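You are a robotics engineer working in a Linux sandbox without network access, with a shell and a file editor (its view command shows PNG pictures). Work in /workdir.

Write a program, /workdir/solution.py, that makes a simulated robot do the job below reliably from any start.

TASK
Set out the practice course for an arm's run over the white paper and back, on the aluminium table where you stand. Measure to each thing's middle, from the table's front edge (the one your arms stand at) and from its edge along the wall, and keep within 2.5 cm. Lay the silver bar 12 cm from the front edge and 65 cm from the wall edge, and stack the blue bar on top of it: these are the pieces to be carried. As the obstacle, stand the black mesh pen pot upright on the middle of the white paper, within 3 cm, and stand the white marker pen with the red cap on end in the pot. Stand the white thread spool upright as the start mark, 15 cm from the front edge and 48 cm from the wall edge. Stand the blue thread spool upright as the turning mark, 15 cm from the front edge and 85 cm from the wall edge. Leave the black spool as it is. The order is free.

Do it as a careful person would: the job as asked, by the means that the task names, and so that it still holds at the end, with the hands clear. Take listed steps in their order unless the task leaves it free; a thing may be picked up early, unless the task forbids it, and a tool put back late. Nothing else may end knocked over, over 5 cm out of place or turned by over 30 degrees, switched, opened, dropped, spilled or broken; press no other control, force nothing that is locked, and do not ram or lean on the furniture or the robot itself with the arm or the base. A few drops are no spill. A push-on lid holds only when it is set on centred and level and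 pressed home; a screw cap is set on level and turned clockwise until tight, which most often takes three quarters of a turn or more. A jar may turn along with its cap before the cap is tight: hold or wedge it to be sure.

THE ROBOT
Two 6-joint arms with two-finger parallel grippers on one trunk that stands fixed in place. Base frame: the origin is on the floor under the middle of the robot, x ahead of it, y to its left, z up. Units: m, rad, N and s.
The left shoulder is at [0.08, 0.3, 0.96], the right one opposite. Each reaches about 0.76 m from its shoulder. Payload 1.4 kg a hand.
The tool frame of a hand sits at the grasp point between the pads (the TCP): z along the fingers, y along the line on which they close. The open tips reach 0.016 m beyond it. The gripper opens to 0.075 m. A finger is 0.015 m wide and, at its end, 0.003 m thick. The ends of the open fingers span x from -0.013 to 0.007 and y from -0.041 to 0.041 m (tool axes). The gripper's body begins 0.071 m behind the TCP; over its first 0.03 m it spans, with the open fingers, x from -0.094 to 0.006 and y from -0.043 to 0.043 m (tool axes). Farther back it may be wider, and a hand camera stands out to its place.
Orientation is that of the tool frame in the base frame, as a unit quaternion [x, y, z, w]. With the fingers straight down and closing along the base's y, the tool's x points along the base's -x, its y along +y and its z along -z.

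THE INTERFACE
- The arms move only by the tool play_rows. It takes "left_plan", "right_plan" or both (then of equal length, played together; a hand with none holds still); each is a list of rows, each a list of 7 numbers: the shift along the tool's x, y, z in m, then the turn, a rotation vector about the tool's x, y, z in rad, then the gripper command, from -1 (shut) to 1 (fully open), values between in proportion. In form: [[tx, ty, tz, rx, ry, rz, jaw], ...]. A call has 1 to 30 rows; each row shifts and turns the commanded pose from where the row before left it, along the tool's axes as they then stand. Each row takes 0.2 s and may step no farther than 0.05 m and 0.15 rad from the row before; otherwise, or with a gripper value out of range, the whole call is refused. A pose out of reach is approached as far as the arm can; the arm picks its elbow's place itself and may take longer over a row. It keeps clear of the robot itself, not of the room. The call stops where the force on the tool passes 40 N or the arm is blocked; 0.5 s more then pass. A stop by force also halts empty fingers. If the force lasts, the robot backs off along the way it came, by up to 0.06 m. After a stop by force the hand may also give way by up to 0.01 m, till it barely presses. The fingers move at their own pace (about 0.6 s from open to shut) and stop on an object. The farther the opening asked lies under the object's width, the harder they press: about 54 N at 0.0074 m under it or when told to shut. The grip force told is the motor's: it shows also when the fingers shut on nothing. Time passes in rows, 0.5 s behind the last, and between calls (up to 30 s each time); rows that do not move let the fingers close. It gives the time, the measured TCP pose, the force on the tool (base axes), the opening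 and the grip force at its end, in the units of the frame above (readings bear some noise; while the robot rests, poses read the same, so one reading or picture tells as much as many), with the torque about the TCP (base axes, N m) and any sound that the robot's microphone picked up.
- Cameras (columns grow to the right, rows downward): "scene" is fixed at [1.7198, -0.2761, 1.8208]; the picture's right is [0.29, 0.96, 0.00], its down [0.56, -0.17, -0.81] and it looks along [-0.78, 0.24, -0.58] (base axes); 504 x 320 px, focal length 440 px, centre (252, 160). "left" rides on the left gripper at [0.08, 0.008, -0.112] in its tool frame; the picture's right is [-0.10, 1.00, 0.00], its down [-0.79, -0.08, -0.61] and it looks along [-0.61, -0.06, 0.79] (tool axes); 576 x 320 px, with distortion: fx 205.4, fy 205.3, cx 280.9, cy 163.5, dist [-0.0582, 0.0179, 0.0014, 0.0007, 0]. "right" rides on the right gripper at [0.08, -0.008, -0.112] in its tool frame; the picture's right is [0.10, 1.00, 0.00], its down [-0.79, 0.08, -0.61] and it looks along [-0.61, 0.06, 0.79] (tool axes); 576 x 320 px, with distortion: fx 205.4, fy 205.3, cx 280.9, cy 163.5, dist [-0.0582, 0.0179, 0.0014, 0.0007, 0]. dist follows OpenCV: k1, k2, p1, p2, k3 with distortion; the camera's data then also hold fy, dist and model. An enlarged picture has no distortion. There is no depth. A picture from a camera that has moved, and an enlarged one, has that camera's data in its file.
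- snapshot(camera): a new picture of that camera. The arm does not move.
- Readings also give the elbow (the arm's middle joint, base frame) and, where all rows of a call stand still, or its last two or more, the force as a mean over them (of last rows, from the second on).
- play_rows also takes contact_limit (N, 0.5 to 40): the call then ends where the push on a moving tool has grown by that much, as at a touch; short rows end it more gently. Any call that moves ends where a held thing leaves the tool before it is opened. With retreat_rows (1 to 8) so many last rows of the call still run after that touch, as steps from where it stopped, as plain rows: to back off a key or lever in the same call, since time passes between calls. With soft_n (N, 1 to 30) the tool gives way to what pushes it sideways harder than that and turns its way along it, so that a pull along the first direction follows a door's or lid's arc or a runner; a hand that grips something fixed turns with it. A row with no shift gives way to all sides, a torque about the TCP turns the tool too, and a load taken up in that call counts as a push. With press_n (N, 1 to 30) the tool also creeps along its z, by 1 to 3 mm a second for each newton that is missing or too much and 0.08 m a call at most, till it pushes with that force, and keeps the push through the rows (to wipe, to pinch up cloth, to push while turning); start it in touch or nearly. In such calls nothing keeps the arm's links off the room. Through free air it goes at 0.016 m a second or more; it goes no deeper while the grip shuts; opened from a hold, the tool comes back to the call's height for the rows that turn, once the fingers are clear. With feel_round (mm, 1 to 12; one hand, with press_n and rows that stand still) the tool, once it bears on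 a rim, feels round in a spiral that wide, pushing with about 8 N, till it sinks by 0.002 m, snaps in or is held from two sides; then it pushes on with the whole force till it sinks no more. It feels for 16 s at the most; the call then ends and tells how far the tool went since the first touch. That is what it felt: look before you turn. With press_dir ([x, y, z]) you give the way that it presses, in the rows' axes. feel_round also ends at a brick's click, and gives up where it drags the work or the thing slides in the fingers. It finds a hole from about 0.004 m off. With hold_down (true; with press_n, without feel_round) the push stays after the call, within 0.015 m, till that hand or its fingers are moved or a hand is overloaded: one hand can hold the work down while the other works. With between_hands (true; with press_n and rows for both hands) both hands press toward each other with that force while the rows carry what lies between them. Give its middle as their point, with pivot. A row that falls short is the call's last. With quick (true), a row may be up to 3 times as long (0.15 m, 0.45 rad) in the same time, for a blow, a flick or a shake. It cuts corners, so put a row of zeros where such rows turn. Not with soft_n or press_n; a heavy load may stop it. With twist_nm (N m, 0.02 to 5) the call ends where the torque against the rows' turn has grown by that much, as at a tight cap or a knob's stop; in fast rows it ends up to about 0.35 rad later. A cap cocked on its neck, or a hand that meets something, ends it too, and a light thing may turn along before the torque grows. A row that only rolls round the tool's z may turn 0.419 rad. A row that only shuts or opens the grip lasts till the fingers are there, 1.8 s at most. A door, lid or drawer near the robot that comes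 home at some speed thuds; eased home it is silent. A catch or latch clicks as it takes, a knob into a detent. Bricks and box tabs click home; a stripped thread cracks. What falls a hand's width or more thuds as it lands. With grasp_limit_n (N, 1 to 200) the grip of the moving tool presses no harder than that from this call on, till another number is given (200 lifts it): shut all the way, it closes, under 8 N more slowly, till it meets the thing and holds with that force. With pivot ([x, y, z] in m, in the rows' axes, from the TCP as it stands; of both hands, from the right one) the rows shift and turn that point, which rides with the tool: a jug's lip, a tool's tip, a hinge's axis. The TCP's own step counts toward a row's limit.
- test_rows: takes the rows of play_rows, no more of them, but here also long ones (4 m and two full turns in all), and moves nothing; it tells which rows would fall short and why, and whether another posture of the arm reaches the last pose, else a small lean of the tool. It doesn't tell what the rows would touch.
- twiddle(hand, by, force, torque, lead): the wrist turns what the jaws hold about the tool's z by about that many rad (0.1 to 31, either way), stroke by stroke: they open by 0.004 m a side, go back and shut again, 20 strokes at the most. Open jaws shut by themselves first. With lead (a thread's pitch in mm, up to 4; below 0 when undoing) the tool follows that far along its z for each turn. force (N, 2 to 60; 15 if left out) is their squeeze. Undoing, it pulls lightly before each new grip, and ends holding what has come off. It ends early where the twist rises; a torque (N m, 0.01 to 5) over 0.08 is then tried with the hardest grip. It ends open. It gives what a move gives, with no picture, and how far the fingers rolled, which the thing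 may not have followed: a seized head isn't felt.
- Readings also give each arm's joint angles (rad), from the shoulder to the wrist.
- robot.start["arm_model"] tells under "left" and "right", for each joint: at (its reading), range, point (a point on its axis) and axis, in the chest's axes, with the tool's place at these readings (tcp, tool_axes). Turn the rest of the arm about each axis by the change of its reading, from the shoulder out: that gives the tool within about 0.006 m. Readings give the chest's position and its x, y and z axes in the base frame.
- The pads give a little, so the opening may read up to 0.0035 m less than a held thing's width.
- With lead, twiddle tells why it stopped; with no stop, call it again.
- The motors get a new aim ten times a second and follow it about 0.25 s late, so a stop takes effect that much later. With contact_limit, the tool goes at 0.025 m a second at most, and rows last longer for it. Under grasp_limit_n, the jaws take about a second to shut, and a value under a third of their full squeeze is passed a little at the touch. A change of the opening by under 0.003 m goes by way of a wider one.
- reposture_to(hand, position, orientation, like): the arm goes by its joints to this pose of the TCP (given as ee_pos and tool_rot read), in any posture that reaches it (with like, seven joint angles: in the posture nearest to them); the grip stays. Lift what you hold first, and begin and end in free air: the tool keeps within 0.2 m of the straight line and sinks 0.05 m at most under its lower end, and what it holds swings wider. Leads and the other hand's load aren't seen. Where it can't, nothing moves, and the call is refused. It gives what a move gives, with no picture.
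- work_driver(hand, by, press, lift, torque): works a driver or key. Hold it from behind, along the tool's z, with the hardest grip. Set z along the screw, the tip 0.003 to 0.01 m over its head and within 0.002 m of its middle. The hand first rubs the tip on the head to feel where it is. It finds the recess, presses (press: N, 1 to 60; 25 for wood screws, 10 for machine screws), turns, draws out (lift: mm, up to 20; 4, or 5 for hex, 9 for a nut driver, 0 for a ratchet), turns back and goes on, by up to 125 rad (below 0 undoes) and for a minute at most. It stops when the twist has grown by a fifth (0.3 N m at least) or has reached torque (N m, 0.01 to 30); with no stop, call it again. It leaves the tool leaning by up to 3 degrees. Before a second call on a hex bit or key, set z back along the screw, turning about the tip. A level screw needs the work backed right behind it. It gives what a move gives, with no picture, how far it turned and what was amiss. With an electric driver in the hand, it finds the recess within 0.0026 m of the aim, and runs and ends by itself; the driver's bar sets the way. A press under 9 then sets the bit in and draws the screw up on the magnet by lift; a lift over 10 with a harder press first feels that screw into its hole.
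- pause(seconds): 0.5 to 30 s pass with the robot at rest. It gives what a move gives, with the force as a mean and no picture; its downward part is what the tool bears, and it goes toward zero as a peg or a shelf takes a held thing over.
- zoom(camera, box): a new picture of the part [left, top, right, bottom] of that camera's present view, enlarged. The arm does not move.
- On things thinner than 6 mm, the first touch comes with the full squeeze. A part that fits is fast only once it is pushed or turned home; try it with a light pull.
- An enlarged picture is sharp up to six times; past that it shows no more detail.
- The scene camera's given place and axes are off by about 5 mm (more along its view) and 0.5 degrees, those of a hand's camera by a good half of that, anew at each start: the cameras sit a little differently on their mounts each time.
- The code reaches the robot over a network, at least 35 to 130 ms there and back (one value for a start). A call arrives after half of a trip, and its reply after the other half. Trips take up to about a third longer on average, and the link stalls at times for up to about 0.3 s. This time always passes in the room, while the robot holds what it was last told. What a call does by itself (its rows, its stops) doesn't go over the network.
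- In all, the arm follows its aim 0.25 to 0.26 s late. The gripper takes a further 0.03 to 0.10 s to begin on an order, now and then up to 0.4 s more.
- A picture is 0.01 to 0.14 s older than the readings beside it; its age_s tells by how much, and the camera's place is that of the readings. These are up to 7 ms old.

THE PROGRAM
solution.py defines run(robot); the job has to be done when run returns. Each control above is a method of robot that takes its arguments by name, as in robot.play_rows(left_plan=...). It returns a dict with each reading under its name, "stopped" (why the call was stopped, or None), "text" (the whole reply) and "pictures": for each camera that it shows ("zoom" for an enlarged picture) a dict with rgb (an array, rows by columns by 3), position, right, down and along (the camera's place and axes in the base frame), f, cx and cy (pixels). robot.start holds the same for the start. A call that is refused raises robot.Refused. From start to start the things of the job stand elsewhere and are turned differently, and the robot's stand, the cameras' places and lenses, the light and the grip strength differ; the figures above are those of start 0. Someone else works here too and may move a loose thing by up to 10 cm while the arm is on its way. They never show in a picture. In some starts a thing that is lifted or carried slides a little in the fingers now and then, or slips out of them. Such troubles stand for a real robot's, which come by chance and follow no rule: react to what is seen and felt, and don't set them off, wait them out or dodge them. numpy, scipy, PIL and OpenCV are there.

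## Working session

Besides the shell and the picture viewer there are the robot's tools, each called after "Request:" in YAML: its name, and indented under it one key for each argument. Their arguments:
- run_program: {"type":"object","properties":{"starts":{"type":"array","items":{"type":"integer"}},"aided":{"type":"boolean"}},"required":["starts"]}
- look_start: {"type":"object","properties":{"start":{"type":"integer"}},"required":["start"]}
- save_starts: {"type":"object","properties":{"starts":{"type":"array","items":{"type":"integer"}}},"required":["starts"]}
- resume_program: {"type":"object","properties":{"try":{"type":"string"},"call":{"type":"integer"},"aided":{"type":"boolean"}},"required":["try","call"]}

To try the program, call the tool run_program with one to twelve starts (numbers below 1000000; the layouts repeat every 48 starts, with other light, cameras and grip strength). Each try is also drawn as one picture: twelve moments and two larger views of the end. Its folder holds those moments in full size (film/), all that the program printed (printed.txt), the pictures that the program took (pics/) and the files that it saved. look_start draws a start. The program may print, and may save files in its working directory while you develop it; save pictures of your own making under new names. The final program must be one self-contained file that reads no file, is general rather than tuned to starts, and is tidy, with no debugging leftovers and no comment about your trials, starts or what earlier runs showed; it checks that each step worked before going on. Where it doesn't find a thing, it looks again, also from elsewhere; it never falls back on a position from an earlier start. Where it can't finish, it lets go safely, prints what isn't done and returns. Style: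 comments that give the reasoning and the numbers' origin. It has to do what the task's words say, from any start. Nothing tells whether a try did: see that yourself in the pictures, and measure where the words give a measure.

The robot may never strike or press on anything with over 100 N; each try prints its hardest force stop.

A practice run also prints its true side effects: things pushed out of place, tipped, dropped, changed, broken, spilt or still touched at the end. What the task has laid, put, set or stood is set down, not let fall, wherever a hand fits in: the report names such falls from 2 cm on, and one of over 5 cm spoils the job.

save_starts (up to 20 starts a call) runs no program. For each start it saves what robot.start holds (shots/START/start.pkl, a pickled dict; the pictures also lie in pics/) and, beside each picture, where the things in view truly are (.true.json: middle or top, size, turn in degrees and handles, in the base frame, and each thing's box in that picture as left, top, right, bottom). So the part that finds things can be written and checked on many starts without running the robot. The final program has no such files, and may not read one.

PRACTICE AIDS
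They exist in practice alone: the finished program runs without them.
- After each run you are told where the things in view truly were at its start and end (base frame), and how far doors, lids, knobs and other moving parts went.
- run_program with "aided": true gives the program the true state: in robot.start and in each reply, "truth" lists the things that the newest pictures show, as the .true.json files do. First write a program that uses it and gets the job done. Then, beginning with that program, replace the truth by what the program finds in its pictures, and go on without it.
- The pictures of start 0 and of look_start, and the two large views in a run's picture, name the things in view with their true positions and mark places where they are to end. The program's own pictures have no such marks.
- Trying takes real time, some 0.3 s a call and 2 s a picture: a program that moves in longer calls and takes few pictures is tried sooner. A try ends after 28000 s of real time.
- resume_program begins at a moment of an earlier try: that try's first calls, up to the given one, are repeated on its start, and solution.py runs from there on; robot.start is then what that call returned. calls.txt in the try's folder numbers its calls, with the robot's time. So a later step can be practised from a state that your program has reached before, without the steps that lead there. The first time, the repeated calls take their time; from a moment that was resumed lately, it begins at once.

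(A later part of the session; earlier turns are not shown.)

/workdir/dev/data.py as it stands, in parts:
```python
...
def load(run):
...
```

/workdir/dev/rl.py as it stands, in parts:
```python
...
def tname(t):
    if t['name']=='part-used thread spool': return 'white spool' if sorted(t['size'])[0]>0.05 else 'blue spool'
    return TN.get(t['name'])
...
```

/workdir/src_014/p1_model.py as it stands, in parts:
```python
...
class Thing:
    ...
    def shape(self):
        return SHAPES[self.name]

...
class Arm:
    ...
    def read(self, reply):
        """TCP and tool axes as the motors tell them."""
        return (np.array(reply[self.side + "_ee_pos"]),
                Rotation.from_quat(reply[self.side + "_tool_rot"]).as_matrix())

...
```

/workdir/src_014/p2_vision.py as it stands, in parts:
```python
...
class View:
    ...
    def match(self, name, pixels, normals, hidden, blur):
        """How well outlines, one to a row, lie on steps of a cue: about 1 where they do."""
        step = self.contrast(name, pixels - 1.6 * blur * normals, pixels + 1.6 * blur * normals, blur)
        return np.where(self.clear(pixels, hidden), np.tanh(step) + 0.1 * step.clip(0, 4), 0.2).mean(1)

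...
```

```bash
cd /workdir; cat dev/rl.py; cat > dev/t31.py <<'E'
"""paper and pot truth along the run, with go lines"""
exec(open('/workdir/dev/rl.py').read())
import re
run='runs/'+sys.argv[1]; a,b=int(sys.argv[2]),int(sys.argv[3])
L=pickle.load(open(run+'/log.pkl','rb'))
lines={}
for l in open(run+'/dbg.txt'):
    m=re.match(r'\s*#(\d+) ',l)
    if m: lines.setdefault(int(m[1]),[]).append(l.rstrip()[:170])
for x in L:
    if x[1]=='view' or not a<=x[0]<=b: continue
    s=''
    for t in x[3].get('truth',[]) if x[1] in('zoom','snapshot') else []:
        n=tname(t)
        if n in('paper','pot'): s+=f" {n}{(np.array(t['centre'])*1000).round(0)} {t.get('turn')} {t.get('tilt','')}"
    if s and s!=globals().get('ls'): print('   T',x[0],s); ls=s
    for l in lines.get(x[0],[]): print(l)
E
python3 dev/t31.py 023_start115 196 310
```

```text
"""load logged views of a run"""
import pickle,glob,sys,numpy as np,cv2
for f in sorted(glob.glob('/workdir/src/p*.py')): exec(open(f).read())
np.set_printoptions(precision=3,suppress=True,linewidth=200)
TN={'raw aluminium bar':'silver bar','finished anodised bar':'blue bar','pen pot':'pot','marker pen':'marker','sheet of paper':'paper','thread spool':'black spool'}
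def tname(t):
    if t['name']=='part-used thread spool': return 'white spool' if sorted(t['size'])[0]>0.05 else 'blue spool'
    return TN.get(t['name'])
def views(run):
    L=pickle.load(open(f'/workdir/runs/{run}/log.pkl','rb')); out=[]; tr={}
    for x in L:
        if x[1] in('zoom','snapshot'):
            for t in x[3].get('truth',[]):
                if tname(t): tr[tname(t)]=t
                elif 'table top' in t['name']: tr['table']=t
        if x[1]=='view': out.append((x[0],x[2],x[3],dict(tr)))
    return out
def mkview(run,name,d):
    rgb=cv2.imread(f'/workdir/runs/{run}/{name}.jpg')[...,::-1]
    v=View(dict(rgb=rgb,right=d['axes'][:,0],down=d['axes'][:,1],along=d['axes'][:,2],position=d['place'],f=d['focal'][0],fy=d['focal'][1],cx=d['middle'][0],cy=d['middle'][1],dist=d['distortion']))
    v.given=d['given']; v.blind=np.unpackbits(d['blind'])[:rgb.shape[0]*rgb.shape[1]].reshape(rgb.shape[:2]).copy()
    return v
def things(d): return {k:Thing(*t) for k,t in d['things'].items()}
def draw(v,ths,table=None,scale=1,crop=None,blind=True):
    im=v.rgb[...,::-1].clip(0,255).astype(np.uint8).copy()
    if blind: im[v.blind>0]=(im[v.blind>0]*0.7+[40,0,40]).astype(np.uint8)
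    im=cv2.resize(im,None,fx=scale,fy=scale,interpolation=cv2.INTER_CUBIC)
    dot=lambda p,c:[cv2.circle(im,tuple(np.round((q+.5)*scale-.5).astype(int).tolist()),0 if scale<2 else 1,c,-1) for q in p if abs(q).max()<5000]
    for t in ths:
        for cue,c,n in t.parts():
            if v.in_front(c): dot(v.traced(c,n)[1],(0,255,0))
    if table:
        for pts in (table.point(0,np.arange(0,1.2,.02)),table.point(np.arange(0,.5,.02),0)):
            dot(v.pixels(pts[(pts-v.place)@v.axes[:,2]>.03]),(0,0,255))
    if crop is not None:
        c,r=crop; p=((v.pixels(c)+.5)*scale).astype(int); im=im[max(0,p[1]-r):p[1]+r,max(0,p[0]-r):p[0]+r]
    return im
   T 196  pot[648. -59. 899.] None 0 paper[656. 156. 850.] None 
#196 MAP 0s paper(0.348,0.635) black s(0.290,0.245) blue sp(0.197,1.032) blue ba(0.127,0.647,0,top) silver (0.124,0.648,-180) marker(0.106,0.356,18) white s(0.154,0.478) 
#196 MOVE 1s left pot(0.341,0.852) -> pot(0.348,0.635) tilt 65/65 way 1 h3
  #197 l go [0.612 0.033 1.06 ] y-26 t65 err(ahead,side,up)[-3.6  1.   4.4] [ 0.8 -0. ] F[-0.3 -0.3  1.6] w34.4 g0
  #198 l go [ 0.633 -0.003  1.009] y-31 t65 err(ahead,side,up)[-1.  -0.8 -1.7] [-0.  -0.8] F[-8.2  5.  -2.4] w34.4 g0
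  #203 aim corr [-0.1 -0.2  0. ] 0.0
  #204 l go [ 0.654 -0.016  0.971] y-31 t65 err(ahead,side,up)[0.7 0.2 3.2] [-0.5  0.3] F[-6.9  3.  -1.7] w34.4 g0
  #205 l go [ 0.667 -0.025  0.946] y-31 t65 err(ahead,side,up)[3.7 0.7 0.5] [-0.3  0.7] F[-14.2   7.8  -1.5] w34.4 g0
  #206 l go [ 0.667 -0.025  0.946] y-31 t65 err(ahead,side,up)[ 2.4  0.5 -1.5] [-0.2  0.5] F[ 3.9 -1.9  1.6] w34.4 g0
  #207 l go [ 0.667 -0.025  0.946] y-31 t65 err(ahead,side,up)[ 2.1  0.6 -1.5] [0.3 0.5] F[ 9.  -3.6  0.2] w34.4 g0
  #208 l go [ 0.667 -0.025  0.946] y-31 t65 err(ahead,side,up)[ 0.4  0.2 -1.3] [0.1 0.1] F[ 6.2 -2.3  0.2] w34.4 g0
  #209 l fingers 0.000 -> w7.0 grip 60.3 z0.9473 F[12.8 -4.9  1.1]
   T 210  pot[647. -57. 902.] None 4 paper[656. 156. 850.] None 
  #210 PEEK gripped off(ahead,side,up) [-0.2  1.5  1.7] {'yaw': 6.0, 'tilt': 4, 'foot_top_z': [0.849, 0.954]}
  #211 l go [ 0.661 -0.02   0.973] y-31 t65 err(ahead,side,up)[ -6.1  -0.9 -25.6] [-0.  -4.2] F[-12.2   6.   -4.6] w7.0 g60
  #212 l go [ 0.661 -0.02   0.973] y-31 t65 err(ahead,side,up)[-1.6 -0.1 -2.8] [ 0.2 -0.8] F[ 8.4 -4.2 -1.1] w7.0 g60
  #213 l go [0.664 0.197 0.974] y-13 t65 err(ahead,side,up)[ 1.4 -4.1 -0.1] [-0.3  0.5] F[ 4.4 -1.2 -1. ] w1.9 g60
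  #214 l go [0.664 0.197 0.974] y-13 t65 err(ahead,side,up)[-0.2 -0.6 -1.8] [-0.  -0.1] F[ 2.6 -0.9 -2.7] w1.9 g60
   T 215  pot[663. 155. 911.] None 1 paper[656. 157. 850.] None 
  #219 PEEK above off(ahead,side,up) [  9.4  -1.6 -14.2] {'yaw': 31.0, 'tilt': 1, 'foot_top_z': [0.86, 0.961]}
  #220 l go [0.664 0.197 0.962] y-13 t65 err(ahead,side,up)[0.5 0.9 9.6] [-0.2  0.5] F[ 3.2 -1.1 -0.2] w1.9 g60  CL
  #221 l go [0.664 0.197 0.962] y-13 t65 err(ahead,side,up)[-0.2  0.9  4.7] [0.3 0.7] F[3.1 0.  1.5] w1.9 g60  CL
  #222 l go [0.664 0.197 0.957] y-13 t65 err(ahead,side,up)[0.8 1.  5.7] [0.1 0.7] F[-0.7 -0.5  0.9] w1.9 g60  CL
  #223 l go [0.664 0.197 0.952] y-13 t65 err(ahead,side,up)[3.3 1.1 9.5] [0.1 1.4] F[-0.4  0.1  1.1] w1.9 g60  CL
  #224 l go [0.664 0.197 0.952] y-13 t65 err(ahead,side,up)[ 4.6 -1.4  9.4] [-0.2  2. ] F[0.8 0.1 2.4] w1.9 g60  CL
  #225 l go [0.664 0.197 0.951] y-13 t65 err(ahead,side,up)[4.4 0.2 8.6] [0.1 2.1] F[-2.4  0.3  0.2] w1.9 g60  CL
  #226 l go [0.668 0.196 0.988] y-13 t67 err(ahead,side,up)[ -6.1   0.7 -27.1] [ 0.1 -4.2] F[-3.3  1.  -1.3] w1.9 g60
  #226 LOWERED 13.6
   T 227  pot[660. 157. 900.] None 2 paper[606. 113. 853.] None 
  #227 PEEK lowered off(ahead,side,up) [  9.1  -1.8 -13.7] {'yaw': 32.0, 'tilt': 2, 'foot_top_z': [0.85, 0.951]}
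  #228 l fingers 0.016 -> w16.3 grip 0.1 z0.9608 F[-1.1 -0.7 -0.1]
  #229 l fingers 0.034 -> w34.2 grip 0.1 z0.9608 F[ 0.4 -0.4 -1. ]
  #230 l go [0.662 0.198 0.989] y-13 t63 err(ahead,side,up)[ -1.5  -0.1 -12.3] [-0.1 -1.2] F[-1.6 -0.2 -3. ] w34.2 g0
  #231 l go [0.662 0.198 0.989] y-13 t63 err(ahead,side,up)[-0.1 -0.   0.1] [-0.1 -0.3] F[-0.7 -0.5 -2.4] w34.2 g0
  #232 l go [0.624 0.207 1.025] y-13 t63 err(ahead,side,up)[ 3.3 -1.2  9.6] [0.  1.3] F[ 4.2 -1.7 -0.4] w34.2 g0
  #233 l go [0.624 0.207 1.025] y-13 t63 err(ahead,side,up)[-1.6  0.6  1.1] [ 0.1 -0.1] F[ 2.5 -0.1  0.8] w34.2 g0
  #234 l go [0.581 0.226 1.051] y-7 t45 err(ahead,side,up)[-2.6  0.8  2.3] [-0.8  0.2] F[-4.3 -0.9 -3.7] w34.2 g0
  #235 l go [0.168 0.468 1.03 ] y57 t15 err(ahead,side,up)[-5.2 -0.7 -0.6] [0.8 0. ] F[-0.2 -2.8 -2.4] w34.2 g0
  #236 l fingers 0.075 -> w75.1 grip 0.2 z1.0294 F[-0.4  0.2 -0.5]
   T 237  pot[659. 157. 899.] None 0 paper[608. 113. 852.] None 
  #241 l go [0.37 0.26 1.03] y-12 t15 err(ahead,side,up)[-4.4  0.9  1.7] [ 0.9 -0.2] F[-4.6  1.2 -2.3] w75.1 g0
  #243 l go [0.43 0.31 1.03] y-58 t25 err(ahead,side,up)[5.4 1.  1.8] [-0.8  0.1] F[-0.1 -1.8 -0.1] w75.1 g0
  #245 l go [0.52 0.17 1.03] y-18 t40 err(ahead,side,up)[-3.6  3.9 -0.8] [-0.3 -0.8] F[-5.7  1.9 -3.2] w75.1 g0
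  #247 l go [0.39 0.12 1.03] y28 t25 err(ahead,side,up)[ 1.9 -4.9 -1.2] [0.1 0.3] F[-3.5  2.4 -2.5] w75.1 g0
  #249 l go [0.39 0.06 1.03] y-33 t24 err(ahead,side,up)[-2.6  0.7  1.5] [ 1.  -0.2] F[-4.7  3.5 -2.4] w75.1 g0
  #251 l go [0.168 0.468 1.03 ] y57 t15 err(ahead,side,up)[ 0.1 -6.8 -3.5] [-0.7 -0.7] F[ 0.2 -1.6 -1.1] w75.1 g0
  #252 r go [ 0.37 -0.26  1.03] y12 t15 err(ahead,side,up)[-1.3 -3.1 -1.1] [-0.5 -0. ] F[-2.9 -0.8 -2.4] w75.2 g0
  #254 r go [ 0.43 -0.31  1.03] y58 t25 err(ahead,side,up)[3.  0.5 0.8] [ 0.4 -0. ] F[-8.4  2.6 -6.4] w75.2 g0
  #256 r go [ 0.52 -0.17  1.03] y18 t40 err(ahead,side,up)[-1.3 -0.7  0.6] [ 0.1 -0.3] F[-8.4 -3.3 -5.1] w75.2 g0
  #258 r go [ 0.39 -0.12  1.03] y-28 t25 err(ahead,side,up)[ 1.9  2.4 -1. ] [-0.  -0.1] F[-3.2 -3.7 -1.3] w75.2 g0
  #260 r go [ 0.39 -0.06  1.03] y33 t24 err(ahead,side,up)[-4.1 -1.6 -1.7] [-0.9 -0.4] F[-2.2 -2.  -3.1] w75.2 g0
  #262 r go [ 0.168 -0.468  1.03 ] y-57 t15 err(ahead,side,up)[-0.4  6.7 -5.4] [ 0.9 -0.9] F[ 0.   1.6 -1.9] w75.2 g0
  #263 r go [ 0.168 -0.468  1.03 ] y-57 t15 err(ahead,side,up)[ 3.3 -0.3 -0.5] [-0.   0.2] F[ 0.   2.5 -2.4] w75.2 g0
#267 MAP 2s paper(0.303,0.679) black s(0.289,0.247) blue sp(0.197,1.033) blue ba(0.127,0.647,1,top) silver (0.124,0.648,-180) marker(0.105,0.357,17) white s(0.154,0.478) 
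#267 MOVE 1s left pot(0.352,0.635) -> pot(0.303,0.679) tilt 45/45 way 1 h3
  #268 l go [0.538 0.2   1.036] y-17 t45 err(ahead,side,up)[-4.2  0.7  1.9] [0.4 0. ] F[-7.6  2.  -4.2] w33.6 g0
  #269 l go [0.613 0.143 1.007] y-33 t45 err(ahead,side,up)[2.8 4.3 8.4] [0.1 0.9] F[-5.4  1.2 -1.4] w33.6 g0
  #270 l go [0.613 0.143 1.007] y-33 t45 err(ahead,side,up)[ -0.4  -0.6 -12.3] [-0.2 -1.2] F[ 4.1 -1.   1.2] w33.6 g0
  #271 l go [0.613 0.143 1.007] y-33 t45 err(ahead,side,up)[ 0.3 -0.9 -1.3] [-0.3  0.1] F[ 5.3 -0.9  1.7] w33.6 g0
  #276 aim corr [0.7 1.1 0. ] 0.0
  #277 l go [0.628 0.134 0.966] y-33 t45 err(ahead,side,up)[-0.5 -0.9 13. ] [-0.5  0.9] F[-7.9  2.9 -1.5] w33.6 g0
  #278 l go [0.628 0.134 0.966] y-33 t45 err(ahead,side,up)[ 1.4 -0.1  0.2] [0.3 0.2] F[-7.2  1.4 -1. ] w33.6 g0
  #279 l go [0.638 0.128 0.938] y-33 t45 err(ahead,side,up)[-1.8  0.4  0.5] [ 0.2 -0.2] F[-6.5  2.3  0.6] w33.6 g0
  #280 l fingers 0.000 -> w6.4 grip 60.3 z0.9388 F[-0.2 -0.3  0.8]
   T 281  pot[654. 160. 900.] None 1 paper[612. 113. 850.] None 
  #281 PEEK gripped off(ahead,side,up) [-2.2 -3.9  0.2] {'yaw': 41.0, 'tilt': 1, 'foot_top_z': [0.85, 0.95]}
  #282 l go [0.633 0.131 0.965] y-33 t45 err(ahead,side,up)[ -2.9  -1.6 -18. ] [ 0.2 -2.1] F[-5.   2.1 -3.4] w6.4 g60
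  #283 l go [0.633 0.131 0.965] y-33 t45 err(ahead,side,up)[ 1.7 -1.1 -3.7] [ 0.  -0.5] F[13.5 -1.8  1.1] w6.3 g60
  #284 l go [0.597 0.078 0.966] y-19 t45 err(ahead,side,up)[-0.6  2.1 -4.9] [-0.6 -0.3] F[-3.1  2.6 -3.9] w5.2 g60
  #285 l go [0.597 0.078 0.966] y-19 t45 err(ahead,side,up)[-1.2 -0.6 -3.8] [-0.1 -0.4] F[ 3.4 -1.1 -2. ] w5.2 g60
  #286 l go [0.597 0.078 0.966] y-19 t45 err(ahead,side,up)[-1.1 -0.8 -1.2] [-0.  -0.1] F[-3.   2.3 -4.5] w5.2 g60
   T 287  pot[609. 110. 924.] None 5 paper[611. 113. 850.] None 
   T 288  pot[609. 110. 925.] None 5 paper[611. 113. 850.] None 
  #291 PEEK above off(ahead,side,up) [ 2.  -3.8 -0.8] {'yaw': 55.0, 'tilt': 5, 'foot_top_z': [0.871, 0.978]}
  #292 l go [0.597 0.078 0.955] y-19 t45 err(ahead,side,up)[ 0.4 -0.8  8.9] [0.2 0.5] F[ 3.8 -1.8  0. ] w5.2 g60  CL
  #293 l go [0.597 0.078 0.954] y-19 t45 err(ahead,side,up)[ 0.6 -1.6  2.4] [-0.1  0.4] F[-0.3  0.  -1. ] w5.2 g60  CL
  #294 l go [0.597 0.078 0.946] y-19 t45 err(ahead,side,up)[-0.2  0.2 -0.7] [-0.   0.3] F[ 4.4 -2.3  0.1] w5.2 g61  CL
  #295 l go [0.597 0.078 0.935] y-19 t45 err(ahead,side,up)[0.7 0.5 7.9] [0.  0.5] F[ 2.2 -1.8  0.5] w5.2 g60  CL
  #296 l go [0.597 0.078 0.933] y-19 t45 err(ahead,side,up)[ 4.  -0.8 10. ] [0.  1.5] F[0.6 0.7 2. ] w5.2 g60  CL
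  #297 l go [0.601 0.076 0.956] y-19 t46 err(ahead,side,up)[ -3.    1.1 -11.5] [ 0.1 -1.3] F[-6.1  2.9 -2.3] w5.2 g60
  #297 LOWERED 5.4
   T 298  pot[611. 109. 905.] None 6 paper[613. 113. 850.] None 
  #298 PEEK lowered off(ahead,side,up) [ 2.1 -5.2 -0.9] {'yaw': 55.0, 'tilt': 6, 'foot_top_z': [0.851, 0.958]}
  #299 l fingers 0.019 -> w19.8 grip 0.1 z0.9514 F[-5.6  2.5 -2.8]
  #300 l fingers 0.034 -> w33.4 grip 0.0 z0.9514 F[ 0.8 -0.5  0.4]
  #301 l go [0.602 0.077 0.979] y-18 t46 err(ahead,side,up)[-0.1 -0.5 -2.2] [-0. -0.] F[-7.9  4.  -2.8] w33.4 g0
  #302 l go [0.574 0.086 1.02 ] y-18 t46 err(ahead,side,up)[ 2.1  1.3 -6.9] [-0.2 -0.4] F[ 2.9 -1.5 -0.4] w33.4 g0
  #303 l go [0.538 0.115 1.04 ] y-12 t35 err(ahead,side,up)[-3.2 -2.5 10.6] [-0.6  0.9] F[ 1.9 -1.6  1.3] w33.4 g0
  #304 l go [0.538 0.115 1.04 ] y-12 t35 err(ahead,side,up)[-0.3  0.9  1.2] [0.3 0.2] F[-9.1  3.3 -4.8] w33.4 g0
  #305 l go [0.168 0.468 1.03 ] y57 t15 err(ahead,side,up)[-1.4  1.1 -0.6] [ 0.6 -0.1] F[-0.9 -1.6 -1.3] w33.4 g0
  #306 l fingers 0.075 -> w74.8 grip 0.1 z1.0294 F[-1.3 -0.6 -3.1]
   T 307  pot[614. 107. 899.] None 0 paper[614. 112. 850.] None 
#310 MAP 0s paper(0.307,0.681) black s(0.289,0.244) blue sp(0.197,1.032) blue ba(0.126,0.647,1,top) silver (0.124,0.648,-180) marker(0.105,0.356,18) white s(0.154,0.478) 
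#310 MOVE 0s right blue sp(0.197,1.032) -> blue sp(0.150,0.850) tilt 20/20 way 1 h3
```

```bash
cd /workdir; ls runs/023_start115/v2[0-9][0-9]*; python3 - <<'E'
import cv2,numpy as np
r='runs/023_start115/'
import glob
a=[cv2.imread(r+n) for n in ('v219_left.jpg','v227_left.jpg')]
s=[cv2.imread(f) for f in (r+'v218_scene.jpg',r+'v240_scene.jpg')]
print([x.shape for x in a+s if x is not None])
top=np.hstack(a)
h,w=s[0].shape[:2]
bot=np.hstack([cv2.resize(x,(576,int(576*h/w)),interpolation=cv2.INTER_AREA) for x in s])
cv2.imwrite('view/a.png',np.vstack([top,bot]))
E
python3 - <<'E'
import pickle
L=pickle.load(open('/workdir/runs/023_start115/log.pkl','rb'))
for x in L:
    if x[1] in('zoom','snapshot') and x[0] in (219,227,237):
        for t in x[3].get('truth',[]):
            if 'paper' in t['name']: print(x[0],t)
E
```

```text
runs/023_start115/v202_scene.jpg
runs/023_start115/v203_left.jpg
runs/023_start115/v210_left.jpg
runs/023_start115/v218_scene.jpg
runs/023_start115/v219_left.jpg
runs/023_start115/v227_left.jpg
runs/023_start115/v240_scene.jpg
runs/023_start115/v242_left.jpg
runs/023_start115/v244_left.jpg
runs/023_start115/v246_left.jpg
runs/023_start115/v248_left.jpg
runs/023_start115/v250_left.jpg
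runs/023_start115/v253_right.jpg
runs/023_start115/v255_right.jpg
runs/023_start115/v257_right.jpg
runs/023_start115/v259_right.jpg
runs/023_start115/v261_right.jpg
runs/023_start115/v267_scene.jpg
runs/023_start115/v275_scene.jpg
runs/023_start115/v276_left.jpg
runs/023_start115/v281_left.jpg
runs/023_start115/v290_scene.jpg
runs/023_start115/v291_left.jpg
runs/023_start115/v298_left.jpg
[(320, 576, 3), (320, 576, 3), (596, 703, 3), (596, 703, 3)]
219 {'name': 'sheet of paper', 'centre': [0.656, 0.157, 0.85], 'corners': [[0.764, 0.017, 0.85], [0.765, 0.296, 0.85], [0.549, 0.297, 0.85], [0.548, 0.018, 0.85]], 'top_z': 0.85}
227 {'name': 'sheet of paper', 'centre': [0.606, 0.113, 0.853], 'corners': [[0.752, 0.014, 0.85], [0.665, 0.279, 0.85], [0.466, 0.214, 0.85], [0.547, -0.053, 0.852]], 'top_z': 0.87}
237 {'name': 'sheet of paper', 'centre': [0.608, 0.113, 0.852], 'corners': [[0.754, 0.013, 0.85], [0.668, 0.279, 0.85], [0.466, 0.214, 0.85], [0.548, -0.053, 0.851]], 'top_z': 0.865}
```

View /workdir/view/a.png

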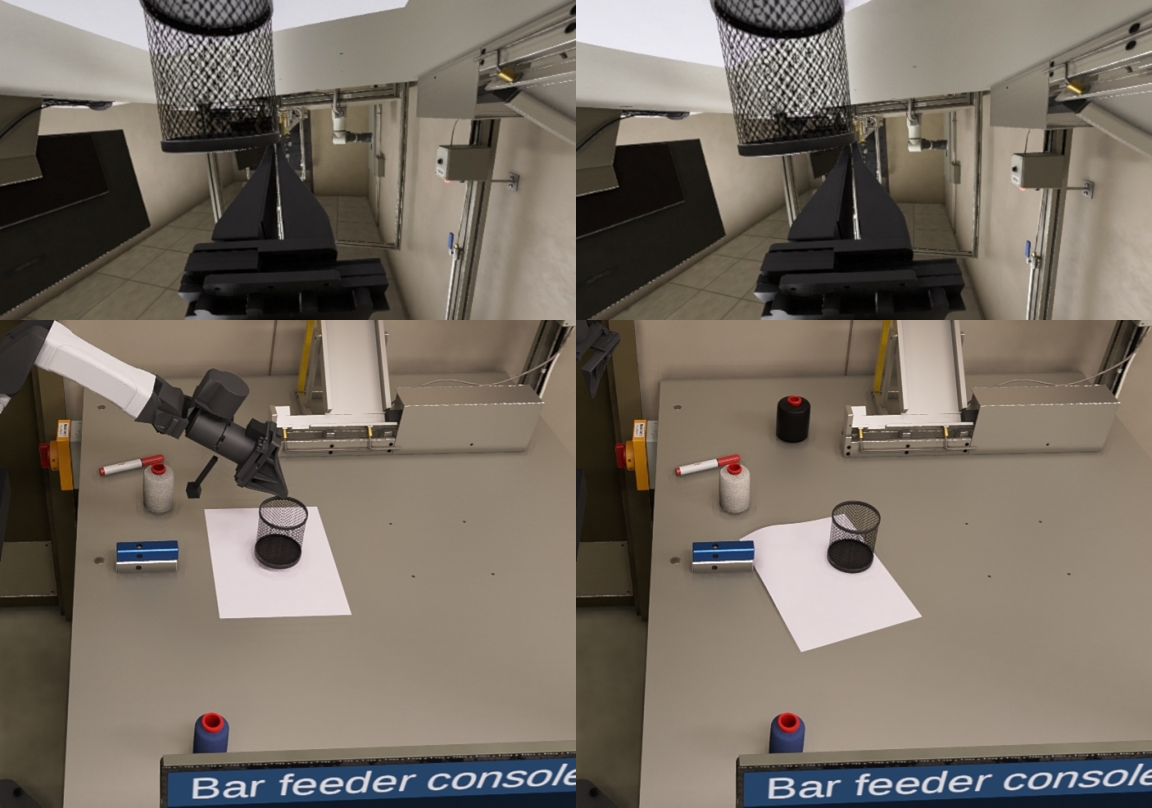

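```bash
cd /workdir; python3 dev/t31.py 023_start111 233 455 | grep -v "y57\|y-57\|1.03\]\|1.03 \]" | cut -c1-150
```

```text
   T 233  pot[ 700. -190.  899.] None 0 paper[705. 154. 850.] None 
  #233 aim corr [ 1.5 -8.5  0. ] 0.0
  #234 r go [ 0.679 -0.162  0.974] y10 t72 err(ahead,side,up)[-4.2 -0.1 -3.7] [-0.2 -0.9] F[-6.  -1.2  0. ] w33.8 g0
  #235 r go [ 0.679 -0.162  0.974] y10 t72 err(ahead,side,up)[ 0.8 -0.6  0.5] [0.3 0.3] F[-3.  -0.7  0.3] w33.8 g0
  #236 r go [ 0.697 -0.159  0.95 ] y10 t72 err(ahead,side,up)[1.1 0.5 1.3] [0.2 0.1] F[-5.8 -1.6  2.2] w33.8 g0
  #237 r fingers 0.000 -> w4.1 grip 58.3 z0.9539 F[-4.1  0.3  1.6]
   T 238  pot[ 709. -191.  900.] None 2 paper[705. 154. 850.] None 
  #238 PEEK gripped off(ahead,side,up) [ 3.3  5.2 -2.9] {'yaw': 107.0, 'tilt': 2, 'foot_top_z': [0.85, 0.95]}
  #239 r go [ 0.688 -0.161  0.977] y10 t72 err(ahead,side,up)[  1.3  -0.2 -20.4] [ 0.2 -2.1] F[ 8.6  2.2 -2.1] w4.0 g58
  #240 r go [ 0.688 -0.161  0.977] y10 t72 err(ahead,side,up)[-2.9  0.1 -8.2] [-0.4 -1.5] F[ 8.9  1.3 -0.7] w3.9 g58
  #241 r go [ 0.688 -0.161  0.977] y10 t72 err(ahead,side,up)[-1.7 -1.2 -3. ] [-0.  -0.5] F[-0.8  0.4 -3.3] w3.9 g58
  #242 r go [0.663 0.164 0.984] y50 t85 err(ahead,side,up)[-0.2 -3.9 18.5] [-0.4  0.9] F[-15.5 -10.9  -1.9] w3.9 g58
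  #243 r go [0.663 0.164 0.984] y50 t85 err(ahead,side,up)[ 0.9 -0.1 -0.1] [0.3 0.1] F[2.  1.9 0.4] w3.4 g58
  #244 r go [0.663 0.164 0.984] y50 t85 err(ahead,side,up)[ -0.5   0.7 -12.8] [ 0.1 -1.1] F[ 5.   3.2 -1.5] w3.4 g58
  #245 r go [0.663 0.164 0.984] y50 t85 err(ahead,side,up)[ 0.3  1.1 -6.2] [ 0.1 -0.4] F[ 8.7  6.2 -1.8] w3.4 g58
  #246 r go [0.663 0.164 0.984] y50 t85 err(ahead,side,up)[-0.2  0.5 -1.3] [ 0.  -0.4] F[-6.  -4.6 -4.3] w3.4 g58
   T 247  pot[695. 158. 922.] None 15 paper[705. 154. 850.] None 
  #253 PEEK above off(ahead,side,up) [  5.6   9.9 -10.9] {'yaw': 151.0, 'tilt': 15, 'foot_top_z': [0.863, 0.981]}
  #254 r go [0.663 0.164 0.973] y50 t85 err(ahead,side,up)[-1.9  0.5  2. ] [ 0.1 -1.8] F[-0.8 -0.3 -0.6] w3.4 g58 stopped in row 3 (right hand): the f
  #255 r go [0.663 0.164 0.965] y50 t85 err(ahead,side,up)[0.9 0.5 1.8] [0.1 0. ] F[-2.7 -1.2 -0.8] w3.5 g58 stopped in row 4 (right hand): the force 
  #256 r go [0.663 0.164 0.957] y50 t85 err(ahead,side,up)[1.4 0.7 9.9] [0.  0.4] F[-1.8 -1.6 -1.7] w3.5 g58 stopped in row 2 (right hand): the force 
  #257 r go [0.663 0.164 0.957] y50 t85 err(ahead,side,up)[1.1 0.7 9.8] [0.3 0.4] F[-4.9 -2.6 -1.5] w3.5 g58 stopped in row 3 (right hand): the force 
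  #258 r go [0.663 0.164 0.956] y50 t85 err(ahead,side,up)[ 0.5  0.5 10. ] [ 0.1 -0.3] F[-3.6 -2.9 -0.1] w3.5 g58 stopped in row 3 (right hand): the f
  #259 r go [0.663 0.165 0.966] y50 t84 err(ahead,side,up)[ 0.1 -0.1  0. ] [0.1 0. ] F[-4.1 -2.8 -0.5] w3.5 g59
  #259 LOWERED 10.2
   T 260  pot[695. 160. 907.] None 15 paper[703. 149. 850.] None 
  #260 PEEK lowered off(ahead,side,up) [ 6.2 11.2 -9.5] {'yaw': 151.0, 'tilt': 15, 'foot_top_z': [0.849, 0.966]}
  #261 r fingers 0.018 -> w18.0 grip 0.0 z0.9685 F[3.  1.2 0.4]
  #262 r fingers 0.034 -> w33.7 grip 0.1 z0.9684 F[2.1 1.9 0.4]
  #263 r go [0.663 0.166 0.996] y50 t84 err(ahead,side,up)[-0.7 -0.4  7.2] [-0.4  0.6] F[-7.  -5.4  0.1] w33.7 g0
  #264 r go [0.663 0.166 0.996] y50 t84 err(ahead,side,up)[ 0.8  0.2 -1.5] [-0.  -0.3] F[4.4 1.8 0. ] w33.7 g0
  #265 r go [0.631 0.127 1.024] y50 t84 err(ahead,side,up)[  1.7   0.5 -12.6] [-0.1 -1.3] F[10.3  9.2  0.9] w33.7 g0
  #266 r go [0.631 0.127 1.024] y50 t84 err(ahead,side,up)[-0.1  0.2 -7.8] [ 0.1 -0.6] F[5.9 4.5 0.8] w33.7 g0
  #267 r go [0.588 0.078 1.042] y43 t59 err(ahead,side,up)[-3.2 -1.8 16.2] [-0.1  1.6] F[-11.3  -7.6  -5.7] w33.7 g0
  #268 r go [0.588 0.078 1.042] y43 t59 err(ahead,side,up)[-1.  -0.9  3.5] [-0.   0.4] F[-4.3 -3.4  0.5] w33.7 g0
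  #270 r fingers 0.075 -> w74.7 grip 0.1 z1.0324 F[-1.2  1.4 -2.1]
   T 271  pot[699. 172. 899.] None 0 paper[703. 149. 850.] None 
#276 MAP 0s paper(0.342,0.642) black s(0.286,0.246) blue sp(0.164,1.057) blue ba(0.133,0.655,0,top) silver (0.126,0.651,-180) marker(0.095,0.357,45) w
#276 MOVE 1s left pot(0.337,0.619) -> pot(0.342,0.642) tilt 55/55 way 1 h3
  #277 l go [0.585 0.262 1.038] y1 t55 err(ahead,side,up)[-3.   3.3 -1.6] [ 0.6 -0.6] F[-8.2  0.7 -3.6] w34.6 g0
  #278 l go [0.673 0.218 1.009] y-11 t55 err(ahead,side,up)[ 1.9 -1.2  7.7] [-0.1  1.6] F[-2.7  1.6 -0.4] w34.6 g0
  #279 l go [0.673 0.218 1.009] y-11 t55 err(ahead,side,up)[ 1.4 -2.7  0.4] [-0.3  0.1] F[-5.3  1.2 -1.1] w34.6 g0
  #286 aim corr [-0.3 -1.4  0. ] 0.0
  #287 l go [0.693 0.212 0.969] y-11 t55 err(ahead,side,up)[-4.   0.2 -2.9] [-0.2 -1. ] F[-13.9   2.3  -2.2] w34.6 g0
  #288 l go [0.693 0.212 0.969] y-11 t55 err(ahead,side,up)[1.5 1.  2.1] [0.3 0. ] F[-2.6 -0.6  0.5] w34.6 g0
  #289 l go [0.707 0.209 0.942] y-11 t55 err(ahead,side,up)[-1.7  0.4 -2.5] [-0.2 -0.3] F[-8.5  1.  -1. ] w34.6 g0
  #290 l go [0.707 0.209 0.942] y-11 t55 err(ahead,side,up)[2.4 0.2 2. ] [-0.3  0.5] F[ 1.9 -0.4  1.7] w34.6 g0
  #291 l go [0.707 0.209 0.942] y-11 t55 err(ahead,side,up)[ 1.6 -0.3 -1.8] [0.1 0.2] F[ 2.7 -0.6  1.8] w34.6 g0
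  #292 l fingers 0.000 -> w7.7 grip 57.2 z0.9398 F[-6.   1.6  0.2]
   T 293  pot[696. 176. 900.] None 1 paper[702. 151. 850.] None 
  #293 PEEK gripped off(ahead,side,up) [-5.1  4.5  3.2] {'yaw': 151.0, 'tilt': 1, 'foot_top_z': [0.85, 0.949]}
  #294 l go [0.7   0.211 0.969] y-11 t55 err(ahead,side,up)[ -4.4  -0.  -26.5] [ 0.3 -2.9] F[-0.1  0.7 -4.2] w7.7 g58
  #295 l go [0.7   0.211 0.969] y-11 t55 err(ahead,side,up)[-0.  -0.6  2.8] [0.1 0. ] F[ 8.5 -1.3 -0.5] w7.7 g57
  #296 l go [0.713 0.188 0.97 ] y-13 t55 err(ahead,side,up)[-1.1  0.6 16.2] [0.  1.3] F[-14.2   2.   -4.7] w7.7 g58
  #297 l go [0.713 0.188 0.97 ] y-13 t55 err(ahead,side,up)[-0.1 -0.6  6.3] [-0.1  0.7] F[1.  0.2 1.2] w7.7 g58
  #298 l go [0.713 0.188 0.97 ] y-13 t55 err(ahead,side,up)[-0.1 -0.  -7. ] [ 0.  -0.4] F[-7.7  1.2 -2.7] w7.7 g58
  #299 l go [0.713 0.188 0.97 ] y-13 t55 err(ahead,side,up)[0.7 0.  2.7] [-0.1  0. ] F[-8.4  1.6 -3.7] w7.6 g58
   T 300  pot[700. 155. 932.] None 1 paper[689. 152. 850.] None 
  #306 PEEK above off(ahead,side,up) [-6.   4.1  2.3] {'yaw': 149.0, 'tilt': 1, 'foot_top_z': [0.882, 0.982]}
  #307 l go [0.713 0.188 0.963] y-13 t55 err(ahead,side,up)[-0.3  0.6 -4.3] [ 0.  -0.8] F[10.6 -1.8  2. ] w7.6 g58  CL
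  #308 l go [0.713 0.188 0.948] y-13 t55 err(ahead,side,up)[ 1.8  0.2 -7.1] [ 0.  -0.2] F[ 9.  -2.1  0.6] w7.6 g58  CL
  #309 l go [0.713 0.188 0.931] y-13 t55 err(ahead,side,up)[ 5.2  0.1 10.6] [0.2 1.9] F[13.2 -2.7  1.7] w7.6 g58  CL
  #310 l go [0.718 0.187 0.942] y-13 t57 err(ahead,side,up)[ 0.1 -0.3 -0.4] [-0.1 -0. ] F[ 9.1 -0.6  0.9] w7.6 g59
  #310 LOWERED -0.1
   T 311  pot[706. 153. 900.] None 2 paper[693. 152. 850.] None 
  #311 PEEK lowered off(ahead,side,up) [-5.7  3.8  1.5] {'yaw': 149.0, 'tilt': 2, 'foot_top_z': [0.85, 0.951]}
  #312 l fingers 0.022 -> w21.7 grip 0.1 z0.9376 F[-1.1  0.6 -1.7]
  #313 l fingers 0.034 -> w33.6 grip 0.0 z0.9378 F[-0.7  0.6 -0.9]
  #314 l go [0.716 0.186 0.966] y-13 t57 err(ahead,side,up)[-0.2  0.8  1.9] [-0.2  0.2] F[-4.7  1.8 -3.2] w33.6 g0
  #315 l go [0.681 0.194 1.004] y-13 t57 err(ahead,side,up)[ 1.7 -1.3 -1. ] [-0.1 -0.3] F[ 7.7 -2.   1.3] w33.6 g0
  #319 l fingers 0.075 -> w75.0 grip 0.1 z1.0317 F[-0.9 -1.9 -0.2]
   T 320  pot[721. 139. 899.] None 0 paper[678. 183. 850.] None 
#353 MAP 3s paper(0.318,0.607) black s(0.287,0.246) blue sp(0.163,1.057) blue ba(0.132,0.654,-0,top) silver (0.126,0.651,-180) marker(0.095,0.357,44) 
#353 MOVE 0s left pot(0.361,0.652) -> pot(0.318,0.607) tilt 55/55 way 1 h3
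  #354 l go [0.6   0.231 1.037] y6 t55 err(ahead,side,up)[-0.7  5.4  4. ] [0.6 0.2] F[-5.7  2.  -2.7] w34.2 g0
  #355 l go [0.691 0.181 1.009] y-4 t55 err(ahead,side,up)[ 4.  -2.2  7. ] [0.1 1.5] F[-2.2  0.7 -0.1] w34.2 g0
  #356 l go [0.691 0.181 1.009] y-4 t55 err(ahead,side,up)[-1.4 -1.5 -7. ] [-0.5 -1. ] F[ 5.4 -1.2  1.8] w34.2 g0
  #363 aim corr [0.  0.2 0. ] 0.0
  #364 l go [0.711 0.18  0.969] y-4 t55 err(ahead,side,up)[-2.6 -2.7  4.3] [-0.4 -0.4] F[ 2.  -0.5  0.6] w34.2 g0
  #365 l go [0.711 0.18  0.969] y-4 t55 err(ahead,side,up)[1.4 0.9 3.1] [0.2 0.7] F[-4.8  1.1  0.3] w34.2 g0
  #366 l go [0.725 0.179 0.942] y-4 t55 err(ahead,side,up)[-0.2 -0.3 -2.6] [ 0.2 -0.1] F[ 2.7 -1.8  0.4] w34.2 g0
  #367 l go [0.725 0.179 0.942] y-4 t55 err(ahead,side,up)[ 1.5 -0.2  1.1] [-0.   0.3] F[-7.5  1.3 -1.4] w34.2 g0
  #368 l fingers 0.000 -> w7.3 grip 58.0 z0.9437 F[-0.8  0.2  1.1]
   T 369  pot[720. 140. 900.] None 1 paper[679. 184. 850.] None 
  #369 PEEK gripped off(ahead,side,up) [-5.2  0.8 -0.7] {'yaw': 163.0, 'tilt': 1, 'foot_top_z': [0.85, 0.95]}
  #370 l go [0.718 0.179 0.969] y-4 t55 err(ahead,side,up)[ -1.3   0.4 -23.1] [-0.2 -1.8] F[10.4 -3.1 -0.8] w7.3 g58
  #371 l go [0.718 0.179 0.969] y-4 t55 err(ahead,side,up)[-3.9  1.6 -1. ] [-0.1 -1.4] F[-7.2  1.9 -3.2] w7.3 g58
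  #372 l go [0.677 0.223 0.97 ] y4 t55 err(ahead,side,up)[-1.6 -1.9 -4.9] [-0.4 -0.6] F[13.5 -3.6  0.7] w7.3 g58
  #373 l go [0.677 0.223 0.97 ] y4 t55 err(ahead,side,up)[-1.5  0.6 -3.3] [ 0.1 -0.5] F[ 0.9 -0.7 -3. ] w7.3 g58
  #374 l go [0.677 0.223 0.97 ] y4 t55 err(ahead,side,up)[0.5 0.5 0.5] [0.1 0.1] F[-2.1  0.1 -4.2] w7.3 g58
   T 375  pot[676. 186. 926.] None 1 paper[666. 187. 850.] None 
  #381 PEEK above off(ahead,side,up) [-4.5  1.3 -1.5] {'yaw': 171.0, 'tilt': 1, 'foot_top_z': [0.876, 0.976]}
  #382 l go [0.677 0.223 0.96 ] y4 t55 err(ahead,side,up)[ 1.5 -0.4  6.6] [0.1 0.7] F[ 6.  -1.6 -0.3] w7.3 g58  CL
  #383 l go [0.677 0.223 0.957] y4 t55 err(ahead,side,up)[-0.  -0.2  1.8] [0.1 0.4] F[ 2.3 -1.  -0.5] w7.3 g58  CL
  #384 l go [0.677 0.223 0.949] y4 t55 err(ahead,side,up)[0.1 0.5 6.9] [0.  0.4] F[ 0.5 -0.1 -1.4] w7.2 g58  CL
  #385 l go [0.677 0.223 0.946] y4 t55 err(ahead,side,up)[0.6 0.4 5.5] [0.2 0.8] F[-4.   0.6 -0.8] w7.2 g58  CL
  #386 l go [0.677 0.223 0.941] y4 t55 err(ahead,side,up)[ 0.4 -0.2  1.7] [0.  0.1] F[-3.7  1.1  0.1] w7.2 g57  CL
  #387 l go [0.677 0.223 0.933] y4 t55 err(ahead,side,up)[ 5.7 -1.  10.4] [0.1 1.8] F[ 1.1 -1.1  1.6] w7.2 g59  CL
  #388 l go [0.683 0.223 0.951] y5 t57 err(ahead,side,up)[-1.6  0.5 -7.2] [-0.1 -0.6] F[-6.6  2.4 -1.6] w7.2 g58
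  #388 LOWERED 1.5
   T 389  pot[681. 186. 900.] None 2 paper[665. 187. 850.] None 
  #389 PEEK lowered off(ahead,side,up) [-3.8  1.9 -0.5] {'yaw': 171.0, 'tilt': 2, 'foot_top_z': [0.85, 0.951]}
  #390 l fingers 0.021 -> w21.5 grip 0.1 z0.9457 F[-3.3  0.7  0. ]
  #391 l fingers 0.034 -> w34.2 grip 0.1 z0.9458 F[-2.1  0.4  0.4]
  #392 l go [0.683 0.223 0.974] y5 t56 err(ahead,side,up)[ 0.6 -0.1 -6.9] [-0.  -0.5] F[-1.1 -0.5 -1.2] w34.2 g0
  #393 l go [0.683 0.223 0.974] y5 t56 err(ahead,side,up)[-0.1 -0.8 -6.4] [-0.2 -0.6] F[ 0.7 -0.4 -1.6] w34.2 g0
  #394 l go [0.683 0.223 0.974] y5 t56 err(ahead,side,up)[-0.1 -0.  -1. ] [-0.1 -0.1] F[ 5.5 -0.6  0. ] w34.2 g0
  #395 l go [0.647 0.221 1.012] y5 t56 err(ahead,side,up)[2.9 0.3 4.3] [0.  0.8] F[ 7.1 -1.1  0.9] w34.2 g0
  #396 l go [0.606 0.239 1.042] y9 t42 err(ahead,side,up)[-4.9  0.1  7.9] [0. 1.] F[ 0.9 -0.3  0.3] w34.2 g0
  #397 l go [0.606 0.239 1.042] y9 t42 err(ahead,side,up)[-1.6  0.5  0.4] [ 0.1 -0.2] F[-5.5  1.1 -2.4] w34.2 g0
  #399 l fingers 0.075 -> w74.2 grip 0.0 z1.0324 F[ 0.  -1.3 -0.6]
   T 400  pot[696. 193. 899.] None 0 paper[651. 182. 850.] None 
#405 MAP 0s paper(0.290,0.609) black s(0.286,0.245) blue sp(0.164,1.057) blue ba(0.132,0.655,1,top) silver (0.126,0.651,-180) marker(0.095,0.357,45) w
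#405 MOVE 1s left pot(0.334,0.598) -> pot(0.290,0.609) tilt 50/50 way 1 h3
  #406 l go [0.635 0.187 1.058] y-5 t50 err(ahead,side,up)[-1.3  2.6  4.9] [0.5 0.6] F[ 0.3  0.3 -0.4] w34.5 g0
  #407 l go [0.658 0.161 1.006] y-9 t50 err(ahead,side,up)[-3.3 -0.1 -1.3] [-0.  -0.9] F[-1.3  1.3  0.2] w34.5 g0
  #414 aim corr [0.  0.3 0. ] 0.0
  #415 l go [0.677 0.158 0.965] y-9 t50 err(ahead,side,up)[ 1.1 -1.8  5.3] [-0.1  0.6] F[-2.7  0.7  1.2] w34.5 g0
  #416 l go [0.677 0.158 0.965] y-9 t50 err(ahead,side,up)[ 2.8 -1.   0. ] [-0.2  0.7] F[-2.6  0.4 -0.2] w34.5 g0
  #417 l go [0.69  0.156 0.938] y-9 t50 err(ahead,side,up)[-1.8 -0.6 -1. ] [ 0.  -0.2] F[-5.5  1.3 -0.9] w34.5 g0
  #418 l fingers 0.000 -> w7.1 grip 58.7 z0.9370 F[-7.5  2.1  0.5]
   T 419  pot[690. 190. 901.] None 2 paper[650. 181. 850.] None 
  #419 PEEK gripped off(ahead,side,up) [-4.4 -4.3  3. ] {'yaw': -141.0, 'tilt': 2, 'foot_top_z': [0.85, 0.952]}
  #420 l go [0.684 0.157 0.965] y-9 t50 err(ahead,side,up)[ -4.1  -0.3 -22.4] [ 0.1 -2.9] F[11.6 -3.9  0.3] w7.1 g58
  #421 l go [0.684 0.157 0.965] y-9 t50 err(ahead,side,up)[ -1.5  -1.2 -10.9] [-0.2 -1.3] F[ 3.6 -1.9 -2.2] w7.1 g58
  #422 l go [0.684 0.157 0.965] y-9 t50 err(ahead,side,up)[-0.   0.   2.6] [-0.1  0.3] F[ 9.7 -2.8  0.5] w7.1 g58
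  #423 l go [0.645 0.144 0.966] y-11 t50 err(ahead,side,up)[0.8 3.3 2.2] [0.1 0.2] F[ 7.8 -2.   0.9] w7.0 g58
  #424 l go [0.645 0.144 0.966] y-11 t50 err(ahead,side,up)[ 0.  -0.6  0.6] [0.  0.3] F[ 8.6 -1.3  0. ] w7.0 g58
   T 425  pot[648. 180. 928.] None 2 paper[646. 183. 850.] None 
   T 431  pot[648. 180. 929.] None 2 paper[646. 183. 850.] None 
  #431 PEEK above off(ahead,side,up) [-3.8 -2.8  1.4] {'yaw': -143.0, 'tilt': 2, 'foot_top_z': [0.878, 0.979]}
  #432 l go [0.645 0.144 0.957] y-11 t50 err(ahead,side,up)[ 0.6 -0.6  5.7] [0.1 0.5] F[ 4.6 -2.4  0.9] w7.0 g58  CL
  #433 l go [0.645 0.144 0.952] y-11 t50 err(ahead,side,up)[ 0.7 -1.   3.8] [-0.1  0.6] F[ 7.1 -2.4  1. ] w7.0 g57  CL
  #434 l go [0.645 0.144 0.946] y-11 t50 err(ahead,side,up)[-1.2  0.2  2.1] [0.1 0.1] F[-10.2   2.9  -3.5] w7.0 g58  CL
  #435 l go [0.645 0.144 0.938] y-11 t50 err(ahead,side,up)[1.  0.  7.3] [-0.1  0.6] F[-1.  -0.5  1.5] w7.0 g58  CL
  #436 l go [0.645 0.144 0.935] y-11 t50 err(ahead,side,up)[ 2.8 -1.5  1.8] [-0.2  0.8] F[-5.   2.8  0.3] w7.0 g58  CL
  #437 l go [0.645 0.144 0.927] y-11 t50 err(ahead,side,up)[ 7.   0.5 10.3] [0.  2.3] F[ 5.1 -0.4  3.2] w7.0 g58  CL
  #438 l go [0.652 0.144 0.945] y-11 t52 err(ahead,side,up)[-1.3 -0.  -7.2] [-0.  -0.5] F[-9.3  3.2 -1.3] w7.0 g58
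  #438 LOWERED -0.5
   T 439  pot[655. 177. 901.] None 3 paper[648. 182. 850.] None 
  #439 PEEK lowered off(ahead,side,up) [-3.  -5.4  2.6] {'yaw': -143.0, 'tilt': 3, 'foot_top_z': [0.85, 0.953]}
  #440 l fingers 0.021 -> w21.4 grip 0.0 z0.9368 F[-1.7 -0.1 -0.3]
  #441 l fingers 0.034 -> w34.0 grip 0.1 z0.9368 F[-1.3  0.6 -0.7]
  #442 l go [0.649 0.145 0.965] y-11 t51 err(ahead,side,up)[ -2.6   0.3 -10.5] [-0.  -1.3] F[-2.4  1.3 -2.8] w34.0 g0
  #443 l go [0.649 0.145 0.965] y-11 t51 err(ahead,side,up)[-1.4 -0.1 -4.7] [ 0.  -0.9] F[-0.6  1.6 -2.5] w34.0 g0
  #444 l go [0.617 0.151 1.004] y-11 t51 err(ahead,side,up)[4.6 0.9 5. ] [0.  0.7] F[ 5.5 -1.1  1.4] w34.0 g0
  #445 l go [0.58  0.174 1.036] y-5 t39 err(ahead,side,up)[-4.7 -2.9  8.3] [-0.7  1.2] F[-10.2   3.4  -5.4] w34.0 g0
  #446 l go [0.58  0.174 1.036] y-5 t39 err(ahead,side,up)[-0.6  0.5  1.8] [ 0.1 -0.1] F[-5.1  1.2 -1.6] w34.0 g0
  #448 l fingers 0.075 -> w74.9 grip 0.1 z1.0303 F[0.5 0.4 0. ]
   T 449  pot[653. 176. 899.] None 0 paper[647. 181. 850.] None 
#454 MAP 0s paper(0.287,0.610) black s(0.286,0.245) blue sp(0.164,1.057) blue ba(0.132,0.655,1,top) silver (0.126,0.651,-180) marker(0.095,0.357,45) w
#454 MOVE 0s right blue sp(0.164,1.057) -> blue sp(0.150,0.850) tilt 25/25 way 1 h3
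  #455 r go [ 0.496 -0.269  1.033] y1 t25 err(ahead,side,up)[ 0.2 -3.5  3.5] [-0.8  0.5] F[-5.9 -0.1 -3.8] w74.7 g0
```

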